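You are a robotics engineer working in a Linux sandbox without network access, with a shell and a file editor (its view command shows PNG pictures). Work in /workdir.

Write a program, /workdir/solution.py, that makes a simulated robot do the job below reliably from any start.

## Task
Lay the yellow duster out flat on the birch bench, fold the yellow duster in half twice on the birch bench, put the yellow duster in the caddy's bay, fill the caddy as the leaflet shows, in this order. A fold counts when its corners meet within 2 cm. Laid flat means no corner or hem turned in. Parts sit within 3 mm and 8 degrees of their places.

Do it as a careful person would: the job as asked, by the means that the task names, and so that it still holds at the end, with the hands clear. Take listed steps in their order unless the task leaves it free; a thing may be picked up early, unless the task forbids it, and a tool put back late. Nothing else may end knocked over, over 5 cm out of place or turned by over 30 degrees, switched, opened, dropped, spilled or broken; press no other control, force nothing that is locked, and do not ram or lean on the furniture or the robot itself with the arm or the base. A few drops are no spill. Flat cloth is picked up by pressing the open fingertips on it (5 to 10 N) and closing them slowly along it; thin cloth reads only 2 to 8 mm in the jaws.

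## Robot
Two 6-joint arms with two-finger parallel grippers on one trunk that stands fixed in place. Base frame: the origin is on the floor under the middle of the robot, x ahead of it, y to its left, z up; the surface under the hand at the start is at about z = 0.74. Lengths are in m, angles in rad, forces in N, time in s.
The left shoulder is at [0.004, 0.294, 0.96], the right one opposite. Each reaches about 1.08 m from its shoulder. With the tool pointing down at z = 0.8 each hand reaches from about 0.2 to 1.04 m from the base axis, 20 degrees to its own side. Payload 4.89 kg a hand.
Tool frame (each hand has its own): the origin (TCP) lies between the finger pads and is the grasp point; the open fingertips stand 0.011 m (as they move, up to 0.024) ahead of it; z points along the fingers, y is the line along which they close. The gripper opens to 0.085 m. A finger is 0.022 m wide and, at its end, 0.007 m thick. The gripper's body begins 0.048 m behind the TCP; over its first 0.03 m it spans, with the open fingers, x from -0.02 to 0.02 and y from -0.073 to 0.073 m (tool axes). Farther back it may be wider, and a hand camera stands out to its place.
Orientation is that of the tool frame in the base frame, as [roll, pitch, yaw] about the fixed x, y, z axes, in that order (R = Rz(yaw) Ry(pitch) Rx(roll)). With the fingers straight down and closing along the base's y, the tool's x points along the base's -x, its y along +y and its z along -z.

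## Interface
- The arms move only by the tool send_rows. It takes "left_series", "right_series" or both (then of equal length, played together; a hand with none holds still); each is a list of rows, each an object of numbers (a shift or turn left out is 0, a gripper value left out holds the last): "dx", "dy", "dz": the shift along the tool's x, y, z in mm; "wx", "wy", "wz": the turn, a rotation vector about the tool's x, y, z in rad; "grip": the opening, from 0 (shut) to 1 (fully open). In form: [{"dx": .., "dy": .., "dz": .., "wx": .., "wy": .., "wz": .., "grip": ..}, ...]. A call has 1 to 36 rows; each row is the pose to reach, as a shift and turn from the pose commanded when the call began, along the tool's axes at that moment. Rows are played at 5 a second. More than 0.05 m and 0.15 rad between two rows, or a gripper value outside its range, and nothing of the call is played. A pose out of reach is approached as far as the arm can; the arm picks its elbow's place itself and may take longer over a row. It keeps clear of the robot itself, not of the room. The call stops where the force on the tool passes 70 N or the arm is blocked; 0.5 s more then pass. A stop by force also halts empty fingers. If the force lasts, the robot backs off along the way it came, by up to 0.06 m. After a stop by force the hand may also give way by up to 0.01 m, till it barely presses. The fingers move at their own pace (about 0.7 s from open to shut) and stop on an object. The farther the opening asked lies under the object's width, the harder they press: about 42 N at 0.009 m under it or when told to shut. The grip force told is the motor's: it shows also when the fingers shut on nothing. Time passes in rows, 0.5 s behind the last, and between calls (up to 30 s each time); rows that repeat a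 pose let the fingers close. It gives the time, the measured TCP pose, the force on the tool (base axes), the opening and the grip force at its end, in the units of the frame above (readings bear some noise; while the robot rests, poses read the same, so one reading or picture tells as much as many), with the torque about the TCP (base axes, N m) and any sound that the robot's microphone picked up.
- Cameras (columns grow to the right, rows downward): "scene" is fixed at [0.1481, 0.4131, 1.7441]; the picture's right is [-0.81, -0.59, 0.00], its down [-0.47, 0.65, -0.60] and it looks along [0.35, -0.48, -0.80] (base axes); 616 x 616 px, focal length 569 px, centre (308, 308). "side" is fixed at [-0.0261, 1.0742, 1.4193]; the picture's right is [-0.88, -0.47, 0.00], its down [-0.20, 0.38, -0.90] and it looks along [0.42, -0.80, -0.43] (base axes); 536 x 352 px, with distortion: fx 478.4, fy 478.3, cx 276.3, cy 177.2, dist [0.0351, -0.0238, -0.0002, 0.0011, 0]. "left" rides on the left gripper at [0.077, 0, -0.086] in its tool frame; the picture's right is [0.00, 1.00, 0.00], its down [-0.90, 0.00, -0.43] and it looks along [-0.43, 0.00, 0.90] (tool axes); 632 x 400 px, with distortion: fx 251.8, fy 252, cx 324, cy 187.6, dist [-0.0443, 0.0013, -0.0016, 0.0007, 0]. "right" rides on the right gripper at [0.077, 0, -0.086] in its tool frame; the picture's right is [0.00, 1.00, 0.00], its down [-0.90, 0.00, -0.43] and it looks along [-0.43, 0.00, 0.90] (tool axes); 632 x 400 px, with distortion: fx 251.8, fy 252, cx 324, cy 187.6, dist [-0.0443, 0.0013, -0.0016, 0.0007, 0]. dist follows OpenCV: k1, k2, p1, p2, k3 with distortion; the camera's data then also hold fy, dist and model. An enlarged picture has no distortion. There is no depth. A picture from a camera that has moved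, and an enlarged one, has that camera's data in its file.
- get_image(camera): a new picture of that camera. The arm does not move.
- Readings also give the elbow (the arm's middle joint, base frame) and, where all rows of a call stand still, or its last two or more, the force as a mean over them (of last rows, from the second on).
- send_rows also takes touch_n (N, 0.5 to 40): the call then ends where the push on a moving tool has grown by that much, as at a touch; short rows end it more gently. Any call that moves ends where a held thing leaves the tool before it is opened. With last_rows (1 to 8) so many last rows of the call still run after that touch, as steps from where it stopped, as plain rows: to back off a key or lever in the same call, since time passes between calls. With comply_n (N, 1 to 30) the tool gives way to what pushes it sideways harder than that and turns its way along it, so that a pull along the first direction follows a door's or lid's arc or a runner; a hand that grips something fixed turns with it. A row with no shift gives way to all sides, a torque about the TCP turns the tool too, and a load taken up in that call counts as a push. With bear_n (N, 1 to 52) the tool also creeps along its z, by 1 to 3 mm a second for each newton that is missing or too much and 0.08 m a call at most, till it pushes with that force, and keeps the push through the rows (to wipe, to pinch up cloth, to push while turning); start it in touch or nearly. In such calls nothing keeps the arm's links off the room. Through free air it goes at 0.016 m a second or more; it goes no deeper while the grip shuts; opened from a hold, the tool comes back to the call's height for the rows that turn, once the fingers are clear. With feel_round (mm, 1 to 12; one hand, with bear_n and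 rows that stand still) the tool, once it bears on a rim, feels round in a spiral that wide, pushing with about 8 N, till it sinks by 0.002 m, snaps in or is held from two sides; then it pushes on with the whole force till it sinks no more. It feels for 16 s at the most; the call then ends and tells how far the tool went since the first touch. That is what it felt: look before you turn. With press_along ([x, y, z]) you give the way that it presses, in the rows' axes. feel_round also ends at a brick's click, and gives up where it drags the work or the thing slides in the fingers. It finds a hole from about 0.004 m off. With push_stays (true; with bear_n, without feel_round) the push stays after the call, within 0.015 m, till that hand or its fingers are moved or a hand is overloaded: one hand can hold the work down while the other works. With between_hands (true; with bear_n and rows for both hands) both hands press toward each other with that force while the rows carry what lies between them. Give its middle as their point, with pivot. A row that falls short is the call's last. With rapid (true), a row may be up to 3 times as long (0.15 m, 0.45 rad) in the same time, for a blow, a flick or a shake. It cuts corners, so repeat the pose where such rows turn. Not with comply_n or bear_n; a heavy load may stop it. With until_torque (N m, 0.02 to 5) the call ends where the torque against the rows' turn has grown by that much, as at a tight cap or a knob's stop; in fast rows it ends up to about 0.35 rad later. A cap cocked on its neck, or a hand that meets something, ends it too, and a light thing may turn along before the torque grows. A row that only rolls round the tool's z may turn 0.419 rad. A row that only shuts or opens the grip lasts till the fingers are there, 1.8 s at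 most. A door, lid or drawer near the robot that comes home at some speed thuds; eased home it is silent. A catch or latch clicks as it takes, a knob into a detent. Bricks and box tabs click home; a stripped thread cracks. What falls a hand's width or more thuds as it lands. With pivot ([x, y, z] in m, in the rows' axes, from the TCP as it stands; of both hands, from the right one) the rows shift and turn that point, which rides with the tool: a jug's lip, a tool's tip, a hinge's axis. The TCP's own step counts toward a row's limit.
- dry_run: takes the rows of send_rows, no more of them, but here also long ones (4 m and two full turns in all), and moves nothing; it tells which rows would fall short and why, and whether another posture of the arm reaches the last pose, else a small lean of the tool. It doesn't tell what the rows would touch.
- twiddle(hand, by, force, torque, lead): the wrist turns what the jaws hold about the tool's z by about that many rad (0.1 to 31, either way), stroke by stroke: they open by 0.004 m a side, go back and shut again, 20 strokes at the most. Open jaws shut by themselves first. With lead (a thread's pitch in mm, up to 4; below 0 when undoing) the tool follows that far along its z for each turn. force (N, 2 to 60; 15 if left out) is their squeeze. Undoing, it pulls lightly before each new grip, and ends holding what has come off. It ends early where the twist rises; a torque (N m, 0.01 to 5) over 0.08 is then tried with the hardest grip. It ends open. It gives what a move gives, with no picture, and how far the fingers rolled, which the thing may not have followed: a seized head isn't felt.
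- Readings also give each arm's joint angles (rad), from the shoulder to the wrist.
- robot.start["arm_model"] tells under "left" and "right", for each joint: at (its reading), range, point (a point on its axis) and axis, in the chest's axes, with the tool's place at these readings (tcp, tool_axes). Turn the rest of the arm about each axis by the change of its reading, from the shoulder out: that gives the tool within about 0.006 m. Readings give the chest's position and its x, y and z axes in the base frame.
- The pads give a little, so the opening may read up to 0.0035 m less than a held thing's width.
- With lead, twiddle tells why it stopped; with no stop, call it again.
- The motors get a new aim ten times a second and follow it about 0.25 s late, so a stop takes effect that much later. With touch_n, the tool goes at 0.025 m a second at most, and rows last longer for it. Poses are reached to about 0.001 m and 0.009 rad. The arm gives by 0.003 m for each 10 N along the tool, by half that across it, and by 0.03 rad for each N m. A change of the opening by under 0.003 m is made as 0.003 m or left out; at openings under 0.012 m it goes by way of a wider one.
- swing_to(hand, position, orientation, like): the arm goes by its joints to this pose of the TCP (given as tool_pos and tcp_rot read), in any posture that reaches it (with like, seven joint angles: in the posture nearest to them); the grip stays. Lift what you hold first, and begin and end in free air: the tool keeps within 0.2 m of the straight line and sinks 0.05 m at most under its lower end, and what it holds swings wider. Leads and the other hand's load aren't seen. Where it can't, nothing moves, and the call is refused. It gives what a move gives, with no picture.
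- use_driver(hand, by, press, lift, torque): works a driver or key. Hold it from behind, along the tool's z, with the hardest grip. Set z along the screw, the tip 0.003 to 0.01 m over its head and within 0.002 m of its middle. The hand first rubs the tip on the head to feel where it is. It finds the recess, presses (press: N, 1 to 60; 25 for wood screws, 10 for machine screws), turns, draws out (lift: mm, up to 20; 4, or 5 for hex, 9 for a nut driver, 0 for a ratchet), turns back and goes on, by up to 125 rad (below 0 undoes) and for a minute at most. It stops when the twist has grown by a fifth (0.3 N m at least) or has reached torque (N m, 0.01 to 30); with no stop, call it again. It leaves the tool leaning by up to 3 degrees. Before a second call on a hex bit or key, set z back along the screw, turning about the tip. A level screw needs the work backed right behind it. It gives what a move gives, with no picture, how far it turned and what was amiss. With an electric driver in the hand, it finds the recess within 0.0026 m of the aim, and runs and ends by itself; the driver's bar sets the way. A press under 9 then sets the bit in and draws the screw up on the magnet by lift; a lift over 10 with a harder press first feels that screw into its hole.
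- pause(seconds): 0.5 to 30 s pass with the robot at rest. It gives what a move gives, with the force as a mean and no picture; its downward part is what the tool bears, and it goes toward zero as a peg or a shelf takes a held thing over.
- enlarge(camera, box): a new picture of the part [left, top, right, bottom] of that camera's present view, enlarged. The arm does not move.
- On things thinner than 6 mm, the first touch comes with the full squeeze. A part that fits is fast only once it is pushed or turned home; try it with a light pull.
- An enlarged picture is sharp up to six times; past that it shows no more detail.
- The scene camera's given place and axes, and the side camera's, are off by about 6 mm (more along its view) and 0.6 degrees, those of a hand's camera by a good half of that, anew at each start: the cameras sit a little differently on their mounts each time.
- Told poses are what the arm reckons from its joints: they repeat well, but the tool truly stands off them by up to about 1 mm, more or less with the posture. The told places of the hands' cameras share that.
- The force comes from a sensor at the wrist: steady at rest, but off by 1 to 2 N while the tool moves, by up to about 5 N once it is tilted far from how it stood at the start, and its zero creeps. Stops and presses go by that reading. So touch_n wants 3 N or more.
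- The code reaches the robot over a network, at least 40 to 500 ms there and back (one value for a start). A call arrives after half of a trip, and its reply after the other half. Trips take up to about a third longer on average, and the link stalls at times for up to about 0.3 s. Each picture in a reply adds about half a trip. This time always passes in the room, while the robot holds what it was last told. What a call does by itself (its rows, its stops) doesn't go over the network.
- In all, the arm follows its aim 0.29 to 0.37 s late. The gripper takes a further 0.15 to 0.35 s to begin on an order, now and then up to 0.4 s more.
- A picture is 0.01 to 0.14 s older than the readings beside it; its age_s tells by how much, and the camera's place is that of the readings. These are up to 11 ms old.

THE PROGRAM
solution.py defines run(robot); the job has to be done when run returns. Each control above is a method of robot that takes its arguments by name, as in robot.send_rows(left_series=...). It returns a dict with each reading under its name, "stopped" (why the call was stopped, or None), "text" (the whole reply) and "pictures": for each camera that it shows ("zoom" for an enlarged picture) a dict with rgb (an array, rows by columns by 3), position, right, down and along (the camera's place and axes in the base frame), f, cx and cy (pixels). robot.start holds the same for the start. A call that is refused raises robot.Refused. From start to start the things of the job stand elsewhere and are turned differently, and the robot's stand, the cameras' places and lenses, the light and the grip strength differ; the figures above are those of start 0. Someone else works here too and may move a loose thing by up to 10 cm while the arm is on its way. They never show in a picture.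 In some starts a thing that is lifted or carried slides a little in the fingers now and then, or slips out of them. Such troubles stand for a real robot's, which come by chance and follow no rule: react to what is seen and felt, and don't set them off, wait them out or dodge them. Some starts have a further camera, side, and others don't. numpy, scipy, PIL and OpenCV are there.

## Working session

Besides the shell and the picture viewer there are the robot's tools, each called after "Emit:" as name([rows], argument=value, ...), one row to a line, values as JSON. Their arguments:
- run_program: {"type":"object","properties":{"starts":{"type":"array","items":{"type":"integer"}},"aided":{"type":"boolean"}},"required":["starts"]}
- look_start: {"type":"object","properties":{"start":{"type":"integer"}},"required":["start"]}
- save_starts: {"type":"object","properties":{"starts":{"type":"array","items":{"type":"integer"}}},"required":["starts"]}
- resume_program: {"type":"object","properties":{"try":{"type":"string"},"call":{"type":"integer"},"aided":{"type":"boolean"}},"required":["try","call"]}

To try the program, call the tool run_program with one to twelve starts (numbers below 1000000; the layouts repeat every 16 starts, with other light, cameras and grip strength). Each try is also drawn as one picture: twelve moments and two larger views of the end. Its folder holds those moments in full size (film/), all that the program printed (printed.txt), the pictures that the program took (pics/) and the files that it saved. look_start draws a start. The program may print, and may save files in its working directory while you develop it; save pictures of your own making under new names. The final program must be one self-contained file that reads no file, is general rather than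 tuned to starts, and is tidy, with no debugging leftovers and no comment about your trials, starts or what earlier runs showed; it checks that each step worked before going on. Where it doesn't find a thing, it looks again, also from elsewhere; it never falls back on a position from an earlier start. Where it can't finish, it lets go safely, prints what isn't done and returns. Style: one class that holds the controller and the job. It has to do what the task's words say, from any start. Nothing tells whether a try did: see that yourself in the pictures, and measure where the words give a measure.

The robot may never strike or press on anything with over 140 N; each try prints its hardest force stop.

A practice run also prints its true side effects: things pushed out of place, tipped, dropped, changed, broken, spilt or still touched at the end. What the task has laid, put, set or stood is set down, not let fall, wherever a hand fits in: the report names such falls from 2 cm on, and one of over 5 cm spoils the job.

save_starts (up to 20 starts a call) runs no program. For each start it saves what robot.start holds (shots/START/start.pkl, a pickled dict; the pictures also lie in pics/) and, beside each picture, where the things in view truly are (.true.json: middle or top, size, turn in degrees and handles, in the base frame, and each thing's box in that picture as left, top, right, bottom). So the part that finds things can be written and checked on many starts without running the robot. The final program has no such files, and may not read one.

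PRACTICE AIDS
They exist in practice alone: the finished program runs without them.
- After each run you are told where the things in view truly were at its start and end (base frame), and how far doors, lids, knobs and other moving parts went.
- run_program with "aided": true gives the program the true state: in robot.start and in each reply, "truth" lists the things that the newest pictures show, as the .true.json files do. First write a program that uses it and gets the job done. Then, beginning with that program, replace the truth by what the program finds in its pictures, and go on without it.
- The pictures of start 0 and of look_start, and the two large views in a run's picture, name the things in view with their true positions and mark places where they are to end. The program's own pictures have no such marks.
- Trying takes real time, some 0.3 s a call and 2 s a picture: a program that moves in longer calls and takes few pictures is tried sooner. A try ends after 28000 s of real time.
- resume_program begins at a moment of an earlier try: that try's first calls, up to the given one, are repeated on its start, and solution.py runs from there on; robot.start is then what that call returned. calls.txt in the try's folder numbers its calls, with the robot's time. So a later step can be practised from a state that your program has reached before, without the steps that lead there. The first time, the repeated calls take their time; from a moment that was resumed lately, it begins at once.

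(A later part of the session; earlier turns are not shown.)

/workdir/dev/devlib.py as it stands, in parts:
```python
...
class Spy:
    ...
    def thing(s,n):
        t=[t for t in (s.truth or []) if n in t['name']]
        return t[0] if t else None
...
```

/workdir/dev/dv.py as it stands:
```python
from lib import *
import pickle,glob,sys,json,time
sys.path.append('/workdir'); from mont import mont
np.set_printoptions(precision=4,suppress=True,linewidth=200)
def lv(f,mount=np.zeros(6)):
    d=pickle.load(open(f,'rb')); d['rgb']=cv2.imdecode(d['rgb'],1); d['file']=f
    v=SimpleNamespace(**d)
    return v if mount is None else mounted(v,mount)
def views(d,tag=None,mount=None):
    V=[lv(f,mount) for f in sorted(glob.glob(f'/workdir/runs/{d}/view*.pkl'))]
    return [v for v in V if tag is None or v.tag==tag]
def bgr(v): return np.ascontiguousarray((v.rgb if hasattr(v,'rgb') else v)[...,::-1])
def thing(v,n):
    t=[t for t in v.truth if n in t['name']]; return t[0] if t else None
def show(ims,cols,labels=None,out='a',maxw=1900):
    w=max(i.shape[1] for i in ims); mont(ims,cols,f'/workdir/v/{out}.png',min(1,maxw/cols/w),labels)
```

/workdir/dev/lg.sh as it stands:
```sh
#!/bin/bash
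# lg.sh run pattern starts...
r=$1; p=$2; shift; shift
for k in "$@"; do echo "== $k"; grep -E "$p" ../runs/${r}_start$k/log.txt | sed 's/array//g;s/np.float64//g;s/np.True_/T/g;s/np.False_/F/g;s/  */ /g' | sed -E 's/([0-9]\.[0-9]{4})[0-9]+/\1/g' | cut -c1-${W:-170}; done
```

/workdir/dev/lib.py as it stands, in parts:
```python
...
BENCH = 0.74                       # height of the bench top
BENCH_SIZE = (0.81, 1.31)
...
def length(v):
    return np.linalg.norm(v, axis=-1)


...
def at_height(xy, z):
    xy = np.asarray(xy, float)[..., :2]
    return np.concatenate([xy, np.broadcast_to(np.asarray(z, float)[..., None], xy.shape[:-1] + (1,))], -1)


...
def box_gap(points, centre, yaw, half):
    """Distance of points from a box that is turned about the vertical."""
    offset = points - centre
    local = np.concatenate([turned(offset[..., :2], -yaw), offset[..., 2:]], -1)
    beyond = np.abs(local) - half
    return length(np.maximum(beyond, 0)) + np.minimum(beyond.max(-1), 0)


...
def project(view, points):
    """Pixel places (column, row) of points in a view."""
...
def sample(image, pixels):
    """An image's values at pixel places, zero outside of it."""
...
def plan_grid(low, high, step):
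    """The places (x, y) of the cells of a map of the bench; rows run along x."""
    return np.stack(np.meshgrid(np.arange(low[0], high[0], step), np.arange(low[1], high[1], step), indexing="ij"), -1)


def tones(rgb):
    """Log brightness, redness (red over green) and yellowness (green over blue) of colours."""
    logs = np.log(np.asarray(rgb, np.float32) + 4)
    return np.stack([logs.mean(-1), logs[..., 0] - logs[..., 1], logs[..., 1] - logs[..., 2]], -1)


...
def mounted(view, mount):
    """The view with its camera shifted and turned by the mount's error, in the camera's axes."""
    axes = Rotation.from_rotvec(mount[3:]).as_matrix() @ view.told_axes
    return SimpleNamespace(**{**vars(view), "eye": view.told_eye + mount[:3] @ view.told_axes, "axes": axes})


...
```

Emit:
run_program(starts=[16,17,18,19,21,23,24,25,27,30], aided=true)

```text
start 16: the program ran to its end; ended at 56 s after 51 calls; force stops 0; side effects: none; picture: runs/011_start16/film.png
truly, at the start (base frame, m): yellow duster middle [0.462, 0.335, 0.758], its own corners [[0.462, 0.3, 0.741], [0.361, 0.349, 0.751], [0.391, 0.268, 0.77], [0.593, 0.308, 0.741]], 29% lying open; birch bench top [0.685, 0.07, 0.74], turned 90.0 degrees; caddy's bay top [0.522, 0.105, 0.747], turned -40.0 degrees; finishing caddy middle [0.479, 0.053, 0.754], turned -40.0 degrees; pine stain bottle middle [0.529, -0.273, 0.783], turned -105.0 degrees; cherry stain bottle middle [0.432, -0.406, 0.752], turned 2.0 degrees; mahogany stain bottle middle [0.37, -0.171, 0.783], turned -170.0 degrees; walnut stain bottle middle [0.302, -0.306, 0.752], turned -90.0 degrees; ebony stain bottle middle [0.435, -0.335, 0.783], turned 110.0 degrees; clear wax jar middle [0.374, -0.246, 0.772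], turned -3.0 degrees; dark wax jar middle [0.51, -0.205, 0.772], turned -90.0 degrees; gilt cream jar middle [0.44, -0.27, 0.772], turned -90.0 degrees; stubby wax brush middle [0.58, -0.238, 0.81], turned -90.0 degrees; stubby wax brush middle [0.58, -0.302, 0.81], turned -90.0 degrees; caddy leaflet middle [0.799, 0.128, 0.873], turned -97.0 degrees; stain board middle [0.475, -0.27, 0.756], turned -90.0 degrees
truly, at the end (base frame, m): yellow duster middle [0.462, 0.335, 0.758], its own corners [[0.462, 0.3, 0.741], [0.361, 0.349, 0.751], [0.391, 0.268, 0.77], [0.593, 0.308, 0.741]], 29% lying open; birch bench top [0.685, 0.07, 0.74], turned 90.0 degrees; caddy's bay top [0.522, 0.105, 0.747], turned -40.0 degrees; finishing caddy middle [0.479, 0.053, 0.754], turned -40.0 degrees; pine stain bottle middle [0.529, -0.273, 0.783], turned -105.0 degrees; cherry stain bottle middle [0.432, -0.406, 0.752], turned 2.0 degrees; mahogany stain bottle middle [0.37, -0.171, 0.783], turned -170.0 degrees; walnut stain bottle middle [0.302, -0.306, 0.752], turned -90.0 degrees; ebony stain bottle middle [0.435, -0.335, 0.783], turned 110.0 degrees; clear wax jar middle [0.374, -0.246, 0.772], turned -3.0 degrees; dark wax jar middle [0.51, -0.205, 0.772], turned -90.0 degrees; gilt cream jar middle [0.44, -0.27, 0.772], turned -90.0 degrees; stubby wax brush middle [0.58, -0.238, 0.81], turned -90.0 degrees; stubby wax brush middle [0.58, -0.302, 0.81], turned -90.0 degrees; stain board middle [0.475, -0.27, 0.756], turned -90.0 degrees

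start 17: the program ran to its end; ended at 65 s after 51 calls; force stops 0; side effects: none; picture: runs/011_start17/film.png
truly, at the start (base frame, m): yellow duster middle [0.619, 0.317, 0.757], its own corners [[0.61, 0.281, 0.741], [0.542, 0.321, 0.741], [0.64, 0.234, 0.753], [0.755, 0.308, 0.741]], 28% lying open; birch bench top [0.785, 0.07, 0.74], turned 90.0 degrees; caddy's bay top [0.663, -0.039, 0.747], turned -93.0 degrees; finishing caddy middle [0.596, -0.035, 0.754], turned -93.0 degrees; pine stain bottle middle [0.392, -0.202, 0.752], turned -85.0 degrees; cherry stain bottle middle [0.599, -0.264, 0.783], turned -96.0 degrees; mahogany stain bottle middle [0.449, -0.282, 0.783], turned 129.0 degrees; walnut stain bottle middle [0.746, -0.178, 0.752], turned -89.0 degrees; ebony stain bottle middle [0.479, -0.238, 0.783], turned -180.0 degrees; clear wax jar middle [0.476, -0.42, 0.759], turned -3.0 degrees; dark wax jar middle [0.569, -0.336, 0.772], turned 140.0 degrees; gilt cream jar middle [0.648, -0.364, 0.772], turned 82.0 degrees; stubby wax brush middle [0.68, -0.238, 0.81], turned -90.0 degrees; stubby wax brush middle [0.68, -0.302, 0.81], turned -90.0 degrees; stain board middle [0.575, -0.27, 0.756], turned -90.0 degrees; caddy leaflet middle [0.906, 0.075, 0.873], turned -86.0 degrees
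truly, at the end (base frame, m): yellow duster middle [0.619, 0.317, 0.757], its own corners [[0.61, 0.281, 0.741], [0.542, 0.321, 0.741], [0.64, 0.234, 0.753], [0.755, 0.308, 0.741]], 28% lying open; birch bench top [0.785, 0.07, 0.74], turned 90.0 degrees; caddy's bay top [0.663, -0.039, 0.747], turned -93.0 degrees; finishing caddy middle [0.596, -0.035, 0.754], turned -93.0 degrees; pine stain bottle middle [0.392, -0.202, 0.752], turned -85.0 degrees; cherry stain bottle middle [0.599, -0.264, 0.783], turned -96.0 degrees; mahogany stain bottle middle [0.449, -0.282, 0.783], turned 129.0 degrees; walnut stain bottle middle [0.746, -0.178, 0.752], turned -89.0 degrees; ebony stain bottle middle [0.479, -0.238, 0.783], turned -180.0 degrees; clear wax jar middle [0.476, -0.42, 0.759], turned -3.0 degrees; dark wax jar middle [0.569, -0.336, 0.772], turned 140.0 degrees; gilt cream jar middle [0.648, -0.364, 0.772], turned 82.0 degrees; stubby wax brush middle [0.68, -0.238, 0.81], turned -90.0 degrees; stubby wax brush middle [0.68, -0.302, 0.81], turned -90.0 degrees; stain board middle [0.575, -0.27, 0.756], turned -90.0 degrees; caddy leaflet middle [0.906, 0.075, 0.873], turned -86.0 degrees

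start 18: the program ran to its end; ended at 61 s after 51 calls; force stops 0; side effects: none; picture: runs/011_start18/film.png
truly, at the start (base frame, m): yellow duster middle [0.564, 0.318, 0.753], its own corners [[0.543, 0.283, 0.741], [0.468, 0.325, 0.741], [0.623, 0.28, 0.764], [0.702, 0.315, 0.741]], 28% lying open; birch bench top [0.685, 0.07, 0.74], turned 90.0 degrees; caddy's bay top [0.538, 0.026, 0.747], turned -83.0 degrees; finishing caddy middle [0.471, 0.018, 0.754], turned -83.0 degrees; pine stain bottle middle [0.307, -0.283, 0.752], turned 90.0 degrees; cherry stain bottle middle [0.645, -0.187, 0.752], turned 89.0 degrees; mahogany stain bottle middle [0.5, -0.176, 0.783], turned -108.0 degrees; walnut stain bottle middle [0.643, -0.343, 0.752], turned 88.0 degrees; ebony stain bottle middle [0.427, -0.267, 0.783], turned 143.0 degrees; clear wax jar middle [0.353, -0.224, 0.772], turned -81.0 degrees; dark wax jar middle [0.485, -0.339, 0.772], turned -111.0 degrees; gilt cream jar middle [0.513, -0.24, 0.772], turned -21.0 degrees; stubby wax brush middle [0.58, -0.238, 0.81], turned -90.0 degrees; stubby wax brush middle [0.58, -0.302, 0.81], turned -90.0 degrees; stain board middle [0.475, -0.27, 0.756], turned -90.0 degrees; caddy leaflet middle [0.812, 0.062, 0.873], turned -85.0 degrees
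truly, at the end (base frame, m): yellow duster middle [0.564, 0.318, 0.753], its own corners [[0.543, 0.283, 0.741], [0.468, 0.325, 0.741], [0.623, 0.28, 0.764], [0.702, 0.315, 0.741]], 28% lying open; birch bench top [0.685, 0.07, 0.74], turned 90.0 degrees; caddy's bay top [0.538, 0.026, 0.747], turned -83.0 degrees; finishing caddy middle [0.471, 0.018, 0.754], turned -83.0 degrees; pine stain bottle middle [0.307, -0.283, 0.752], turned 90.0 degrees; cherry stain bottle middle [0.645, -0.187, 0.752], turned 89.0 degrees; mahogany stain bottle middle [0.5, -0.176, 0.783], turned -108.0 degrees; walnut stain bottle middle [0.643, -0.343, 0.752], turned 88.0 degrees; ebony stain bottle middle [0.427, -0.267, 0.783], turned 143.0 degrees; clear wax jar middle [0.353, -0.224, 0.772], turned -81.0 degrees; dark wax jar middle [0.485, -0.339, 0.772], turned -111.0 degrees; gilt cream jar middle [0.513, -0.24, 0.772], turned -21.0 degrees; stubby wax brush middle [0.58, -0.238, 0.81], turned -90.0 degrees; stubby wax brush middle [0.58, -0.302, 0.81], turned -90.0 degrees; stain board middle [0.475, -0.27, 0.756], turned -90.0 degrees; caddy leaflet middle [0.812, 0.062, 0.873], turned -85.0 degrees

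start 19: the program ran to its end; ended at 65 s after 55 calls; force stops 0; side effects: none; picture: runs/011_start19/film.png
truly, at the start (base frame, m): yellow duster middle [0.637, 0.338, 0.758], its own corners [[0.622, 0.297, 0.741], [0.554, 0.33, 0.741], [0.678, 0.313, 0.776], [0.766, 0.309, 0.741]], 25% lying open; birch bench top [0.785, 0.07, 0.74], turned 90.0 degrees; caddy's bay top [0.643, -0.033, 0.747], turned -92.0 degrees; finishing caddy middle [0.576, -0.031, 0.754], turned -92.0 degrees; pine stain bottle middle [0.556, -0.332, 0.783], turned -113.0 degrees; cherry stain bottle middle [0.585, -0.413, 0.752], turned 0.0 degrees; mahogany stain bottle middle [0.475, -0.228, 0.783], turned 139.0 degrees; walnut stain bottle middle [0.523, -0.416, 0.752], turned -7.0 degrees; ebony stain bottle middle [0.407, -0.278, 0.752], turned -90.0 degrees; clear wax jar middle [0.406, -0.405, 0.759], turned -25.0 degrees; dark wax jar middle [0.748, -0.402, 0.759], turned -132.0 degrees; gilt cream jar middle [0.54, -0.27, 0.772], turned -90.0 degrees; stubby wax brush middle [0.68, -0.238, 0.81], turned -90.0 degrees; stubby wax brush middle [0.68, -0.302, 0.81], turned -90.0 degrees; stain board middle [0.575, -0.27, 0.756], turned -90.0 degrees; caddy leaflet middle [0.911, -0.036, 0.873], turned -97.0 degrees
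truly, at the end (base frame, m): yellow duster middle [0.637, 0.338, 0.758], its own corners [[0.622, 0.297, 0.741], [0.554, 0.33, 0.741], [0.678, 0.313, 0.776], [0.766, 0.309, 0.741]], 25% lying open; birch bench top [0.785, 0.07, 0.74], turned 90.0 degrees; caddy's bay top [0.643, -0.033, 0.747], turned -92.0 degrees; finishing caddy middle [0.576, -0.031, 0.754], turned -92.0 degrees; pine stain bottle middle [0.556, -0.332, 0.783], turned -113.0 degrees; cherry stain bottle middle [0.585, -0.413, 0.752], turned 0.0 degrees; mahogany stain bottle middle [0.475, -0.228, 0.783], turned 139.0 degrees; walnut stain bottle middle [0.523, -0.416, 0.752], turned -7.0 degrees; ebony stain bottle middle [0.407, -0.278, 0.752], turned -90.0 degrees; clear wax jar middle [0.406, -0.405, 0.759], turned -25.0 degrees; dark wax jar middle [0.748, -0.402, 0.759], turned -132.0 degrees; gilt cream jar middle [0.54, -0.27, 0.772], turned -90.0 degrees; stubby wax brush middle [0.68, -0.238, 0.81], turned -90.0 degrees; stubby wax brush middle [0.68, -0.302, 0.81], turned -90.0 degrees; stain board middle [0.575, -0.27, 0.756], turned -90.0 degrees; caddy leaflet middle [0.911, -0.036, 0.873], turned -97.0 degrees

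start 21: the program ran to its end; ended at 78 s after 53 calls; force stops 0; side effects: none; picture: runs/011_start21/film.png
truly, at the start (base frame, m): yellow duster middle [0.561, 0.275, 0.756], its own corners [[0.574, 0.267, 0.741], [0.474, 0.256, 0.76], [0.479, 0.232, 0.757], [0.703, 0.279, 0.741]], 29% lying open; birch bench top [0.785, 0.07, 0.74], turned 90.0 degrees; caddy's bay top [0.665, 0.028, 0.747], turned -90.0 degrees; finishing caddy middle [0.598, 0.027, 0.754], turned -90.0 degrees; pine stain bottle middle [0.637, -0.41, 0.752], turned 6.0 degrees; cherry stain bottle middle [0.571, -0.368, 0.783], turned 6.0 degrees; mahogany stain bottle middle [0.395, -0.197, 0.752], turned -89.0 degrees; walnut stain bottle middle [0.631, -0.223, 0.783], turned 59.0 degrees; ebony stain bottle middle [0.568, -0.218, 0.783], turned 80.0 degrees; clear wax jar middle [0.394, -0.274, 0.759], turned -89.0 degrees; dark wax jar middle [0.762, -0.186, 0.759], turned 88.0 degrees; gilt cream jar middle [0.45, -0.343, 0.772], turned -163.0 degrees; stubby wax brush middle [0.68, -0.238, 0.81], turned -90.0 degrees; stubby wax brush middle [0.68, -0.302, 0.81], turned -90.0 degrees; caddy leaflet middle [0.924, 0.025, 0.873], turned -89.0 degrees; stain board middle [0.575, -0.27, 0.756], turned -90.0 degrees
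truly, at the end (base frame, m): yellow duster middle [0.561, 0.275, 0.756], its own corners [[0.574, 0.267, 0.741], [0.474, 0.256, 0.76], [0.479, 0.232, 0.757], [0.703, 0.279, 0.741]], 29% lying open; birch bench top [0.785, 0.07, 0.74], turned 90.0 degrees; caddy's bay top [0.665, 0.028, 0.747], turned -90.0 degrees; finishing caddy middle [0.598, 0.027, 0.754], turned -90.0 degrees; pine stain bottle middle [0.59, -0.437, 0.752], turned -174.0 degrees; cherry stain bottle middle [0.535, -0.418, 0.752], turned -7.0 degrees; mahogany stain bottle middle [0.395, -0.197, 0.752], turned -89.0 degrees; walnut stain bottle middle [0.619, -0.243, 0.783], turned 51.0 degrees; ebony stain bottle middle [0.557, -0.231, 0.783], turned 73.0 degrees; clear wax jar middle [0.394, -0.274, 0.759], turned -89.0 degrees; dark wax jar middle [0.762, -0.186, 0.759], turned 88.0 degrees; gilt cream jar middle [0.423, -0.341, 0.772], turned -171.0 degrees; stubby wax brush middle [0.665, -0.265, 0.81], turned -96.0 degrees; stubby wax brush middle [0.657, -0.328, 0.81], turned -88.0 degrees; stain board middle [0.557, -0.284, 0.756], turned -97.0 degrees; caddy leaflet middle [0.924, 0.025, 0.873], turned -89.0 degrees

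start 23: the program ran to its end; ended at 67 s after 53 calls; force stops 0; side effects: none; picture: runs/011_start23/film.png
truly, at the start (base frame, m): yellow duster middle [0.557, 0.267, 0.754], its own corners [[0.544, 0.231, 0.741], [0.465, 0.274, 0.741], [0.482, 0.222, 0.767], [0.705, 0.248, 0.741]], 32% lying open; birch bench top [0.735, 0.07, 0.74], turned 90.0 degrees; caddy's bay top [0.479, -0.004, 0.747], turned 86.0 degrees; finishing caddy middle [0.546, -0.008, 0.754], turned 86.0 degrees; pine stain bottle middle [0.636, -0.186, 0.783], turned 86.0 degrees; cherry stain bottle middle [0.554, -0.137, 0.765], turned -174.0 degrees; mahogany stain bottle middle [0.574, -0.237, 0.783], turned -46.0 degrees; walnut stain bottle middle [0.682, -0.415, 0.752], turned -1.0 degrees; ebony stain bottle middle [0.483, -0.297, 0.783], turned 103.0 degrees; clear wax jar middle [0.492, -0.196, 0.772], turned -109.0 degrees; dark wax jar middle [0.559, -0.344, 0.772], turned -10.0 degrees; gilt cream jar middle [0.347, -0.201, 0.759], turned 86.0 degrees; stubby wax brush middle [0.637, -0.238, 0.81], turned -92.0 degrees; stubby wax brush middle [0.635, -0.302, 0.81], turned -92.0 degrees; stain board middle [0.531, -0.267, 0.756], turned -92.0 degrees; caddy leaflet middle [0.861, 0.074, 0.873], turned -86.0 degrees
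truly, at the end (base frame, m): yellow duster middle [0.557, 0.267, 0.754], its own corners [[0.544, 0.231, 0.741], [0.465, 0.274, 0.741], [0.482, 0.222, 0.767], [0.705, 0.248, 0.741]], 32% lying open; birch bench top [0.735, 0.07, 0.74], turned 90.0 degrees; caddy's bay top [0.479, -0.004, 0.747], turned 86.0 degrees; finishing caddy middle [0.546, -0.008, 0.754], turned 86.0 degrees; pine stain bottle middle [0.626, -0.174, 0.783], turned 89.0 degrees; cherry stain bottle middle [0.549, -0.129, 0.767], turned -176.0 degrees; mahogany stain bottle middle [0.565, -0.227, 0.783], turned -44.0 degrees; walnut stain bottle middle [0.682, -0.415, 0.752], turned -1.0 degrees; ebony stain bottle middle [0.477, -0.291, 0.783], turned 105.0 degrees; clear wax jar middle [0.483, -0.19, 0.772], turned -108.0 degrees; dark wax jar middle [0.555, -0.335, 0.772], turned -8.0 degrees; gilt cream jar middle [0.347, -0.201, 0.759], turned 86.0 degrees; stubby wax brush middle [0.628, -0.226, 0.81], turned -91.0 degrees; stubby wax brush middle [0.628, -0.29, 0.81], turned -90.0 degrees; stain board middle [0.523, -0.258, 0.756], turned -90.0 degrees; caddy leaflet middle [0.861, 0.074, 0.873], turned -86.0 degrees

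start 24: the program ran to its end; ended at 69 s after 51 calls; force stops 0; side effects: none; picture: runs/011_start24/film.png
truly, at the start (base frame, m): yellow duster middle [0.491, 0.196, 0.756], its own corners [[0.501, 0.173, 0.751], [0.404, 0.172, 0.764], [0.41, 0.18, 0.758], [0.625, 0.194, 0.741]], 27% lying open; birch bench top [0.735, -0.03, 0.74], turned 90.0 degrees; caddy's bay top [0.549, -0.137, 0.747], turned -173.0 degrees; finishing caddy middle [0.541, -0.07, 0.754], turned -173.0 degrees; pine stain bottle middle [0.647, -0.507, 0.752], turned 5.0 degrees; cherry stain bottle middle [0.652, -0.28, 0.783], turned 148.0 degrees; mahogany stain bottle middle [0.487, -0.347, 0.783], turned 131.0 degrees; walnut stain bottle middle [0.508, -0.299, 0.783], turned -49.0 degrees; ebony stain bottle middle [0.562, -0.372, 0.783], turned -19.0 degrees; clear wax jar middle [0.391, -0.518, 0.759], turned 180.0 degrees; dark wax jar middle [0.488, -0.465, 0.772], turned 72.0 degrees; gilt cream jar middle [0.413, -0.377, 0.772], turned -62.0 degrees; stubby wax brush middle [0.63, -0.338, 0.81], turned -90.0 degrees; stubby wax brush middle [0.63, -0.402, 0.81], turned -90.0 degrees; caddy leaflet middle [0.857, -0.029, 0.873], turned -81.0 degrees; stain board middle [0.525, -0.37, 0.756], turned -90.0 degrees
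truly, at the end (base frame, m): yellow duster middle [0.491, 0.196, 0.756], its own corners [[0.501, 0.173, 0.751], [0.404, 0.172, 0.764], [0.41, 0.18, 0.758], [0.625, 0.194, 0.741]], 27% lying open; birch bench top [0.735, -0.03, 0.74], turned 90.0 degrees; caddy's bay top [0.549, -0.137, 0.747], turned -173.0 degrees; finishing caddy middle [0.541, -0.07, 0.754], turned -173.0 degrees; pine stain bottle middle [0.647, -0.507, 0.752], turned 5.0 degrees; cherry stain bottle middle [0.652, -0.28, 0.783], turned 148.0 degrees; mahogany stain bottle middle [0.487, -0.347, 0.783], turned 131.0 degrees; walnut stain bottle middle [0.508, -0.299, 0.783], turned -49.0 degrees; ebony stain bottle middle [0.562, -0.372, 0.783], turned -19.0 degrees; clear wax jar middle [0.391, -0.518, 0.759], turned 180.0 degrees; dark wax jar middle [0.488, -0.465, 0.772], turned 72.0 degrees; gilt cream jar middle [0.413, -0.377, 0.772], turned -62.0 degrees; stubby wax brush middle [0.63, -0.338, 0.81], turned -90.0 degrees; stubby wax brush middle [0.63, -0.402, 0.81], turned -90.0 degrees; stain board middle [0.525, -0.37, 0.756], turned -90.0 degrees; caddy leaflet middle [0.857, -0.029, 0.873], turned -81.0 degrees

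start 25: the program ran to its end; ended at 71 s after 53 calls; force stops 0; side effects: none; picture: runs/011_start25/film.png
truly, at the start (base frame, m): yellow duster middle [0.53, 0.322, 0.755], its own corners [[0.533, 0.299, 0.754], [0.447, 0.319, 0.74], [0.525, 0.258, 0.762], [0.664, 0.295, 0.741]], 27% lying open; birch bench top [0.785, 0.07, 0.74], turned 90.0 degrees; caddy's bay top [0.628, -0.016, 0.747], turned -87.0 degrees; finishing caddy middle [0.561, -0.019, 0.754], turned -87.0 degrees; pine stain bottle middle [0.525, -0.297, 0.783], turned 20.0 degrees; cherry stain bottle middle [0.538, -0.368, 0.783], turned -136.0 degrees; mahogany stain bottle middle [0.724, -0.171, 0.752], turned -93.0 degrees; walnut stain bottle middle [0.619, -0.404, 0.752], turned 4.0 degrees; ebony stain bottle middle [0.474, -0.246, 0.783], turned 121.0 degrees; clear wax jar middle [0.692, -0.404, 0.759], turned 7.0 degrees; dark wax jar middle [0.611, -0.284, 0.772], turned -4.0 degrees; gilt cream jar middle [0.438, -0.321, 0.772], turned 10.0 degrees; stubby wax brush middle [0.664, -0.232, 0.81], turned -86.0 degrees; stubby wax brush middle [0.669, -0.295, 0.81], turned -86.0 degrees; stain board middle [0.562, -0.272, 0.756], turned -86.0 degrees; caddy leaflet middle [0.912, 0.08, 0.873], turned -85.0 degrees
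truly, at the end (base frame, m): yellow duster middle [0.53, 0.322, 0.755], its own corners [[0.533, 0.299, 0.754], [0.447, 0.319, 0.74], [0.525, 0.258, 0.762], [0.664, 0.295, 0.741]], 27% lying open; birch bench top [0.785, 0.07, 0.74], turned 90.0 degrees; caddy's bay top [0.628, -0.016, 0.747], turned -87.0 degrees; finishing caddy middle [0.561, -0.019, 0.754], turned -87.0 degrees; pine stain bottle middle [0.525, -0.297, 0.783], turned 20.0 degrees; cherry stain bottle middle [0.538, -0.368, 0.783], turned -136.0 degrees; mahogany stain bottle middle [0.724, -0.171, 0.752], turned -93.0 degrees; walnut stain bottle middle [0.619, -0.404, 0.752], turned 4.0 degrees; ebony stain bottle middle [0.474, -0.246, 0.783], turned 121.0 degrees; clear wax jar middle [0.692, -0.404, 0.759], turned 7.0 degrees; dark wax jar middle [0.611, -0.284, 0.772], turned -4.0 degrees; gilt cream jar middle [0.438, -0.321, 0.772], turned 10.0 degrees; stubby wax brush middle [0.664, -0.232, 0.81], turned -86.0 degrees; stubby wax brush middle [0.669, -0.295, 0.81], turned -86.0 degrees; stain board middle [0.562, -0.272, 0.756], turned -86.0 degrees; caddy leaflet middle [0.912, 0.08, 0.873], turned -85.0 degrees

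start 27: the program ran to its end; ended at 61 s after 51 calls; force stops 0; side effects: none; picture: runs/011_start27/film.png
truly, at the start (base frame, m): yellow duster middle [0.528, 0.302, 0.753], its own corners [[0.513, 0.263, 0.741], [0.453, 0.311, 0.741], [0.585, 0.351, 0.744], [0.662, 0.277, 0.741]], 25% lying open; birch bench top [0.685, 0.07, 0.74], turned 90.0 degrees; caddy's bay top [0.551, -0.001, 0.747], turned -94.0 degrees; finishing caddy middle [0.484, 0.004, 0.754], turned -94.0 degrees; pine stain bottle middle [0.568, -0.349, 0.783], turned 7.0 degrees; cherry stain bottle middle [0.529, -0.309, 0.783], turned 73.0 degrees; mahogany stain bottle middle [0.429, -0.133, 0.752], turned -179.0 degrees; walnut stain bottle middle [0.476, -0.352, 0.783], turned -165.0 degrees; ebony stain bottle middle [0.517, -0.165, 0.783], turned 54.0 degrees; clear wax jar middle [0.513, -0.24, 0.772], turned -127.0 degrees; dark wax jar middle [0.286, -0.264, 0.759], turned -88.0 degrees; gilt cream jar middle [0.43, -0.215, 0.772], turned -108.0 degrees; stubby wax brush middle [0.569, -0.231, 0.81], turned -89.0 degrees; stubby wax brush middle [0.57, -0.295, 0.81], turned -89.0 degrees; caddy leaflet middle [0.777, -0.006, 0.873], turned -88.0 degrees; stain board middle [0.464, -0.266, 0.756], turned -89.0 degrees
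truly, at the end (base frame, m): yellow duster middle [0.528, 0.302, 0.753], its own corners [[0.513, 0.263, 0.741], [0.453, 0.311, 0.741], [0.585, 0.351, 0.744], [0.662, 0.277, 0.741]], 25% lying open; birch bench top [0.685, 0.07, 0.74], turned 90.0 degrees; caddy's bay top [0.551, -0.001, 0.747], turned -94.0 degrees; finishing caddy middle [0.484, 0.004, 0.754], turned -94.0 degrees; pine stain bottle middle [0.568, -0.349, 0.783], turned 7.0 degrees; cherry stain bottle middle [0.529, -0.309, 0.783], turned 73.0 degrees; mahogany stain bottle middle [0.429, -0.133, 0.752], turned -179.0 degrees; walnut stain bottle middle [0.476, -0.352, 0.783], turned -165.0 degrees; ebony stain bottle middle [0.517, -0.165, 0.783], turned 54.0 degrees; clear wax jar middle [0.513, -0.24, 0.772], turned -127.0 degrees; dark wax jar middle [0.286, -0.264, 0.759], turned -88.0 degrees; gilt cream jar middle [0.43, -0.215, 0.772], turned -108.0 degrees; stubby wax brush middle [0.569, -0.231, 0.81], turned -89.0 degrees; stubby wax brush middle [0.57, -0.295, 0.81], turned -89.0 degrees; stain board middle [0.464, -0.266, 0.756], turned -89.0 degrees; caddy leaflet middle [0.777, -0.006, 0.873], turned -88.0 degrees

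start 30: the program ran to its end; ended at 73 s after 53 calls; force stops 0; side effects: none; picture: runs/011_start30/film.png
truly, at the start (base frame, m): yellow duster middle [0.65, 0.231, 0.756], its own corners [[0.653, 0.195, 0.749], [0.565, 0.22, 0.741], [0.632, 0.141, 0.751], [0.796, 0.227, 0.741]], 29% lying open; birch bench top [0.785, 0.02, 0.74], turned 90.0 degrees; caddy's bay top [0.667, -0.062, 0.747], turned -90.0 degrees; finishing caddy middle [0.6, -0.062, 0.754], turned -90.0 degrees; pine stain bottle middle [0.609, -0.249, 0.783], turned -172.0 degrees; cherry stain bottle middle [0.563, -0.245, 0.783], turned 16.0 degrees; mahogany stain bottle middle [0.445, -0.238, 0.783], turned 47.0 degrees; walnut stain bottle middle [0.449, -0.4, 0.783], turned -153.0 degrees; ebony stain bottle middle [0.653, -0.403, 0.783], turned -72.0 degrees; clear wax jar middle [0.554, -0.467, 0.759], turned -180.0 degrees; dark wax jar middle [0.447, -0.296, 0.772], turned -40.0 degrees; gilt cream jar middle [0.762, -0.36, 0.759], turned 141.0 degrees; stubby wax brush middle [0.68, -0.288, 0.81], turned -90.0 degrees; stubby wax brush middle [0.68, -0.352, 0.81], turned -90.0 degrees; stain board middle [0.575, -0.32, 0.756], turned -90.0 degrees; caddy leaflet middle [0.93, -0.043, 0.873], turned -95.0 degrees
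truly, at the end (base frame, m): yellow duster middle [0.65, 0.231, 0.756], its own corners [[0.653, 0.195, 0.749], [0.565, 0.22, 0.741], [0.632, 0.141, 0.751], [0.796, 0.227, 0.741]], 29% lying open; birch bench top [0.785, 0.02, 0.74], turned 90.0 degrees; caddy's bay top [0.667, -0.062, 0.747], turned -90.0 degrees; finishing caddy middle [0.6, -0.062, 0.754], turned -90.0 degrees; pine stain bottle middle [0.609, -0.249, 0.783], turned -172.0 degrees; cherry stain bottle middle [0.563, -0.245, 0.783], turned 16.0 degrees; mahogany stain bottle middle [0.445, -0.238, 0.783], turned 47.0 degrees; walnut stain bottle middle [0.449, -0.4, 0.783], turned -153.0 degrees; ebony stain bottle middle [0.653, -0.403, 0.783], turned -72.0 degrees; clear wax jar middle [0.554, -0.467, 0.759], turned -180.0 degrees; dark wax jar middle [0.447, -0.296, 0.772], turned -40.0 degrees; gilt cream jar middle [0.762, -0.36, 0.759], turned 141.0 degrees; stubby wax brush middle [0.68, -0.288, 0.81], turned -90.0 degrees; stubby wax brush middle [0.68, -0.352, 0.81], turned -90.0 degrees; stain board middle [0.575, -0.32, 0.756], turned -90.0 degrees; caddy leaflet middle [0.93, -0.043, 0.873], turned -95.0 degrees
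```

```bash
cd /workdir/dev; cat > d11.py <<'E'
from dv import *
STARTS=[16,17,18,19,21,23,24,25,27,30]
def load(k):
    V=views(f'011_start{k}'); m=[v.mount for v in V if v.hand=='right'][-1]
    return [mounted(v,m if v.hand=='right' else np.zeros(6)) for v in V]
E
./lg.sh 011 'cal|ERR|!' 16 17 18 19 21 23 24 25 27 30 | grep -v == | cut -c1-140; python3 -c "
from d11 import *
ims=[];lab=[]
for k in (17,21,24,27):
    V=load(k)
    for v in [v for v in V if v.tag=='survey'][:4]+[v for v in V if v.tag=='parts'][:1]: ims.append(bgr(v)); lab.append(str(k))
show(ims,5,lab,maxw=2000)"
```

```text
[15 23] cal right [0.4782 0.0539 5.5799] [ 0.0026 0.0016 0.0043 0.0014 -0.0002 0.0017] 0.0001 [8, 8, 8]
[15 25] cal right [ 0.5959 -0.0357 4.6525] [ 0.0028 0.0012 -0.0061 0.0077 0.0019 0.0005] 0.0001 [8, 8, 8]
[15 24] cal right [0.4723 0.0187 4.8321] [-0.0016 -0.0002 -0.0007 0.0019 0.0018 0.0021] 6.9426e-05 [8, 8, 8]
[15 24] cal right [ 0.5768 -0.0311 4.6718] [ 0.0034 0.0012 0.0076 0.0015 -0.0037 -0.0014] 0.0001 [8, 8, 8]
[15 27] cal right [0.5973 0.0265 4.7118] [ 0.0018 -0.0001 0.0012 0.0059 0.0022 0.0009] 0.0001 [8, 8, 8]
[15 26] cal right [ 0.5462 -0.0084 1.5081] [ 0.0011 -0.0018 0.0026 -0.0028 -0.0014 -0.0002] 7.9530e-05 [8, 8, 8]
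[15 27] cal right [ 0.5412 -0.0697 3.2644] [-0.003 -0.0033 -0.0039 0.0001 0.001 0.0013] 0.0001 [8, 8, 8]
[15 25] cal right [ 0.5613 -0.0198 4.7586] [ 0.0009 0.002 0.0046 0.0039 -0.0027 0.0019] 0.0001 [8, 8, 8]
[15 25] cal right [0.4842 0.004 4.635 ] [-0.0015 -0.0014 0.0055 -0.0007 0.0049 0.0024] 0.0001 [8, 8, 8]
[15 28] cal right [ 0.6004 -0.0619 4.721 ] [-0.0011 -0.0042 -0.0001 0.0021 0.0064 0.0006] 0.0001 [8, 8, 8]
```

View /workdir/v/a.png

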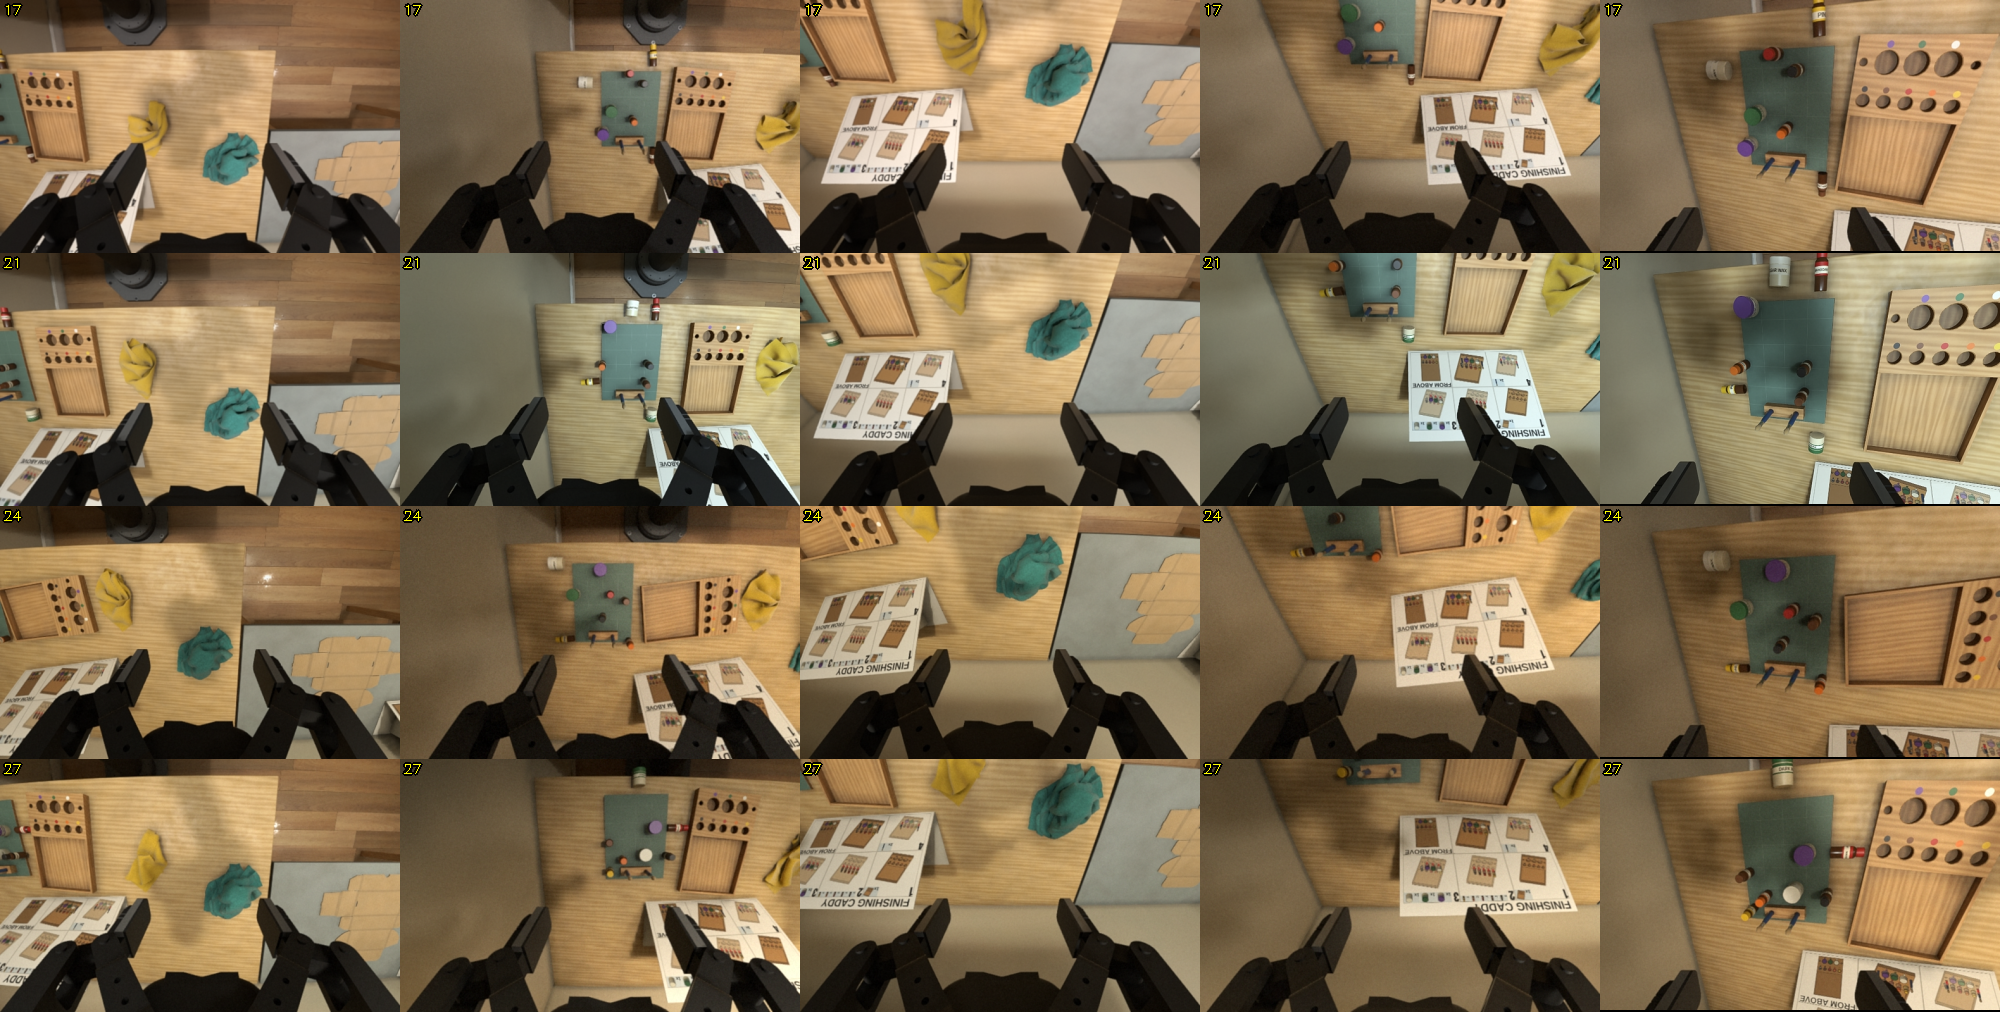

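```bash
cd /workdir/dev; cat > s1.py <<'E'
from d11 import *
import collections
S=collections.defaultdict(list)
def T(v,P):
    px=project(v,P); ok=(px>2).all(-1)&(px<np.array(v.rgb.shape[1::-1])-3).all(-1)
    loc=(P-v.eye)@v.axes.T; ok&=loc[...,1]/loc[...,2]<0.15
    return tones(sample(v.rgb,px))[ok]
for k in STARTS:
    V=load(k); cor=np.array(thing(V[0],'bench')['top'][:2])-np.array(BENCH_SIZE)/2; row=[]
    for v in V:
        if v.hand!='right': continue
        g=plan_grid(cor+(.02,.02),cor+(.4,.9),0.005).reshape(-1,2); keep=np.ones(len(g),bool)
        for t in v.truth:
            if 'centre' in t:
                if t['name'] in('stain board','finishing caddy'): keep&=box_gap(at_height(g,0),at_height(t['centre'],0),np.radians(t['yaw']),[t['size'][0]/2,t['size'][1]/2,1])>0.02
                else: keep&=length(g-t['centre'][:2])>(0.15 if 'duster' in t['name'] else 0.06)
        w=T(v,at_height(g[keep],BENCH))
        if len(w)>30: row.append((v.tag[:3],np.median(w,0).round(2),tones(v.rgb.reshape(-1,3).mean(0)).round(2)))
    if k in(17,21):
        for r in row: print(k,*r)
E
python3 s1.py
```

```text
17 sur [4.89 0.2  0.34] [4.54 0.18 0.29]
17 sur [4.73 0.23 0.39] [4.65 0.17 0.28]
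17 cal [5.14 0.19 0.31] [4.69 0.2  0.33]
17 cal [5.18 0.2  0.35] [4.71 0.24 0.36]
17 cal [5.13 0.2  0.35] [4.72 0.21 0.32]
17 par [4.77 0.22 0.39] [4.77 0.19 0.3 ]
17 par [4.54 0.24 0.41] [4.73 0.18 0.29]
17 par [4.9  0.21 0.36] [4.8  0.17 0.29]
17 clo [4.62 0.23 0.37] [4.28 0.24 0.39]
17 clo [4.82 0.22 0.38] [4.8  0.1  0.24]
17 clo [4.02 0.28 0.49] [4.35 0.25 0.38]
17 clo [4.88 0.21 0.37] [4.76 0.19 0.31]
17 clo [4.62 0.24 0.4 ] [4.56 0.16 0.32]
17 clo [4.27 0.25 0.42] [4.63 0.14 0.28]
17 clo [4.65 0.23 0.4 ] [4.3  0.07 0.28]
17 clo [4.36 0.25 0.41] [4.66 0.03 0.21]
17 clo [4.8  0.22 0.37] [4.67 0.11 0.2 ]
17 clo [4.68 0.24 0.37] [4.77 0.08 0.22]
17 clo [4.49 0.25 0.42] [4.42 0.15 0.28]
17 clo [4.87 0.21 0.37] [4.76 0.09 0.19]
21 sur [4.97 0.07 0.26] [4.67 0.04 0.22]
21 sur [4.86 0.09 0.32] [4.73 0.03 0.22]
21 cal [5.09 0.07 0.28] [4.83 0.09 0.3 ]
21 cal [5.17 0.07 0.28] [4.76 0.11 0.3 ]
21 cal [5.24 0.07 0.28] [4.89 0.09 0.27]
21 par [4.88 0.09 0.32] [4.85 0.06 0.23]
21 par [4.72 0.11 0.33] [4.87 0.05 0.22]
21 par [5.08 0.07 0.28] [4.96 0.04 0.22]
21 clo [4.73 0.11 0.35] [4.53 0.02 0.26]
21 clo [4.5  0.11 0.34] [ 4.67 -0.    0.22]
21 clo [4.92 0.08 0.31] [ 4.84 -0.06  0.16]
21 clo [4.76 0.1  0.3 ] [4.45 0.08 0.25]
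21 clo [5.16 0.05 0.22] [4.72 0.06 0.19]
21 clo [4.95 0.08 0.3 ] [ 4.4  -0.05  0.2 ]
21 clo [5.17 0.06 0.23] [ 4.82 -0.09  0.13]
21 clo [5.31 0.05 0.22] [ 4.96 -0.12  0.12]
21 clo [4.93 0.08 0.32] [4.47 0.08 0.22]
21 clo [4.77 0.11 0.32] [4.65 0.07 0.3 ]
21 clo [5.11 0.06 0.24] [4.99 0.03 0.23]
21 clo [4.42 0.12 0.34] [ 4.8  -0.05  0.1 ]
21 clo [5.1  0.06 0.25] [ 4.9  -0.01  0.19]
21 clo [4.55 0.12 0.35] [4.51 0.03 0.25]
21 clo [5.03 0.08 0.3 ] [ 4.9  -0.03  0.18]
```

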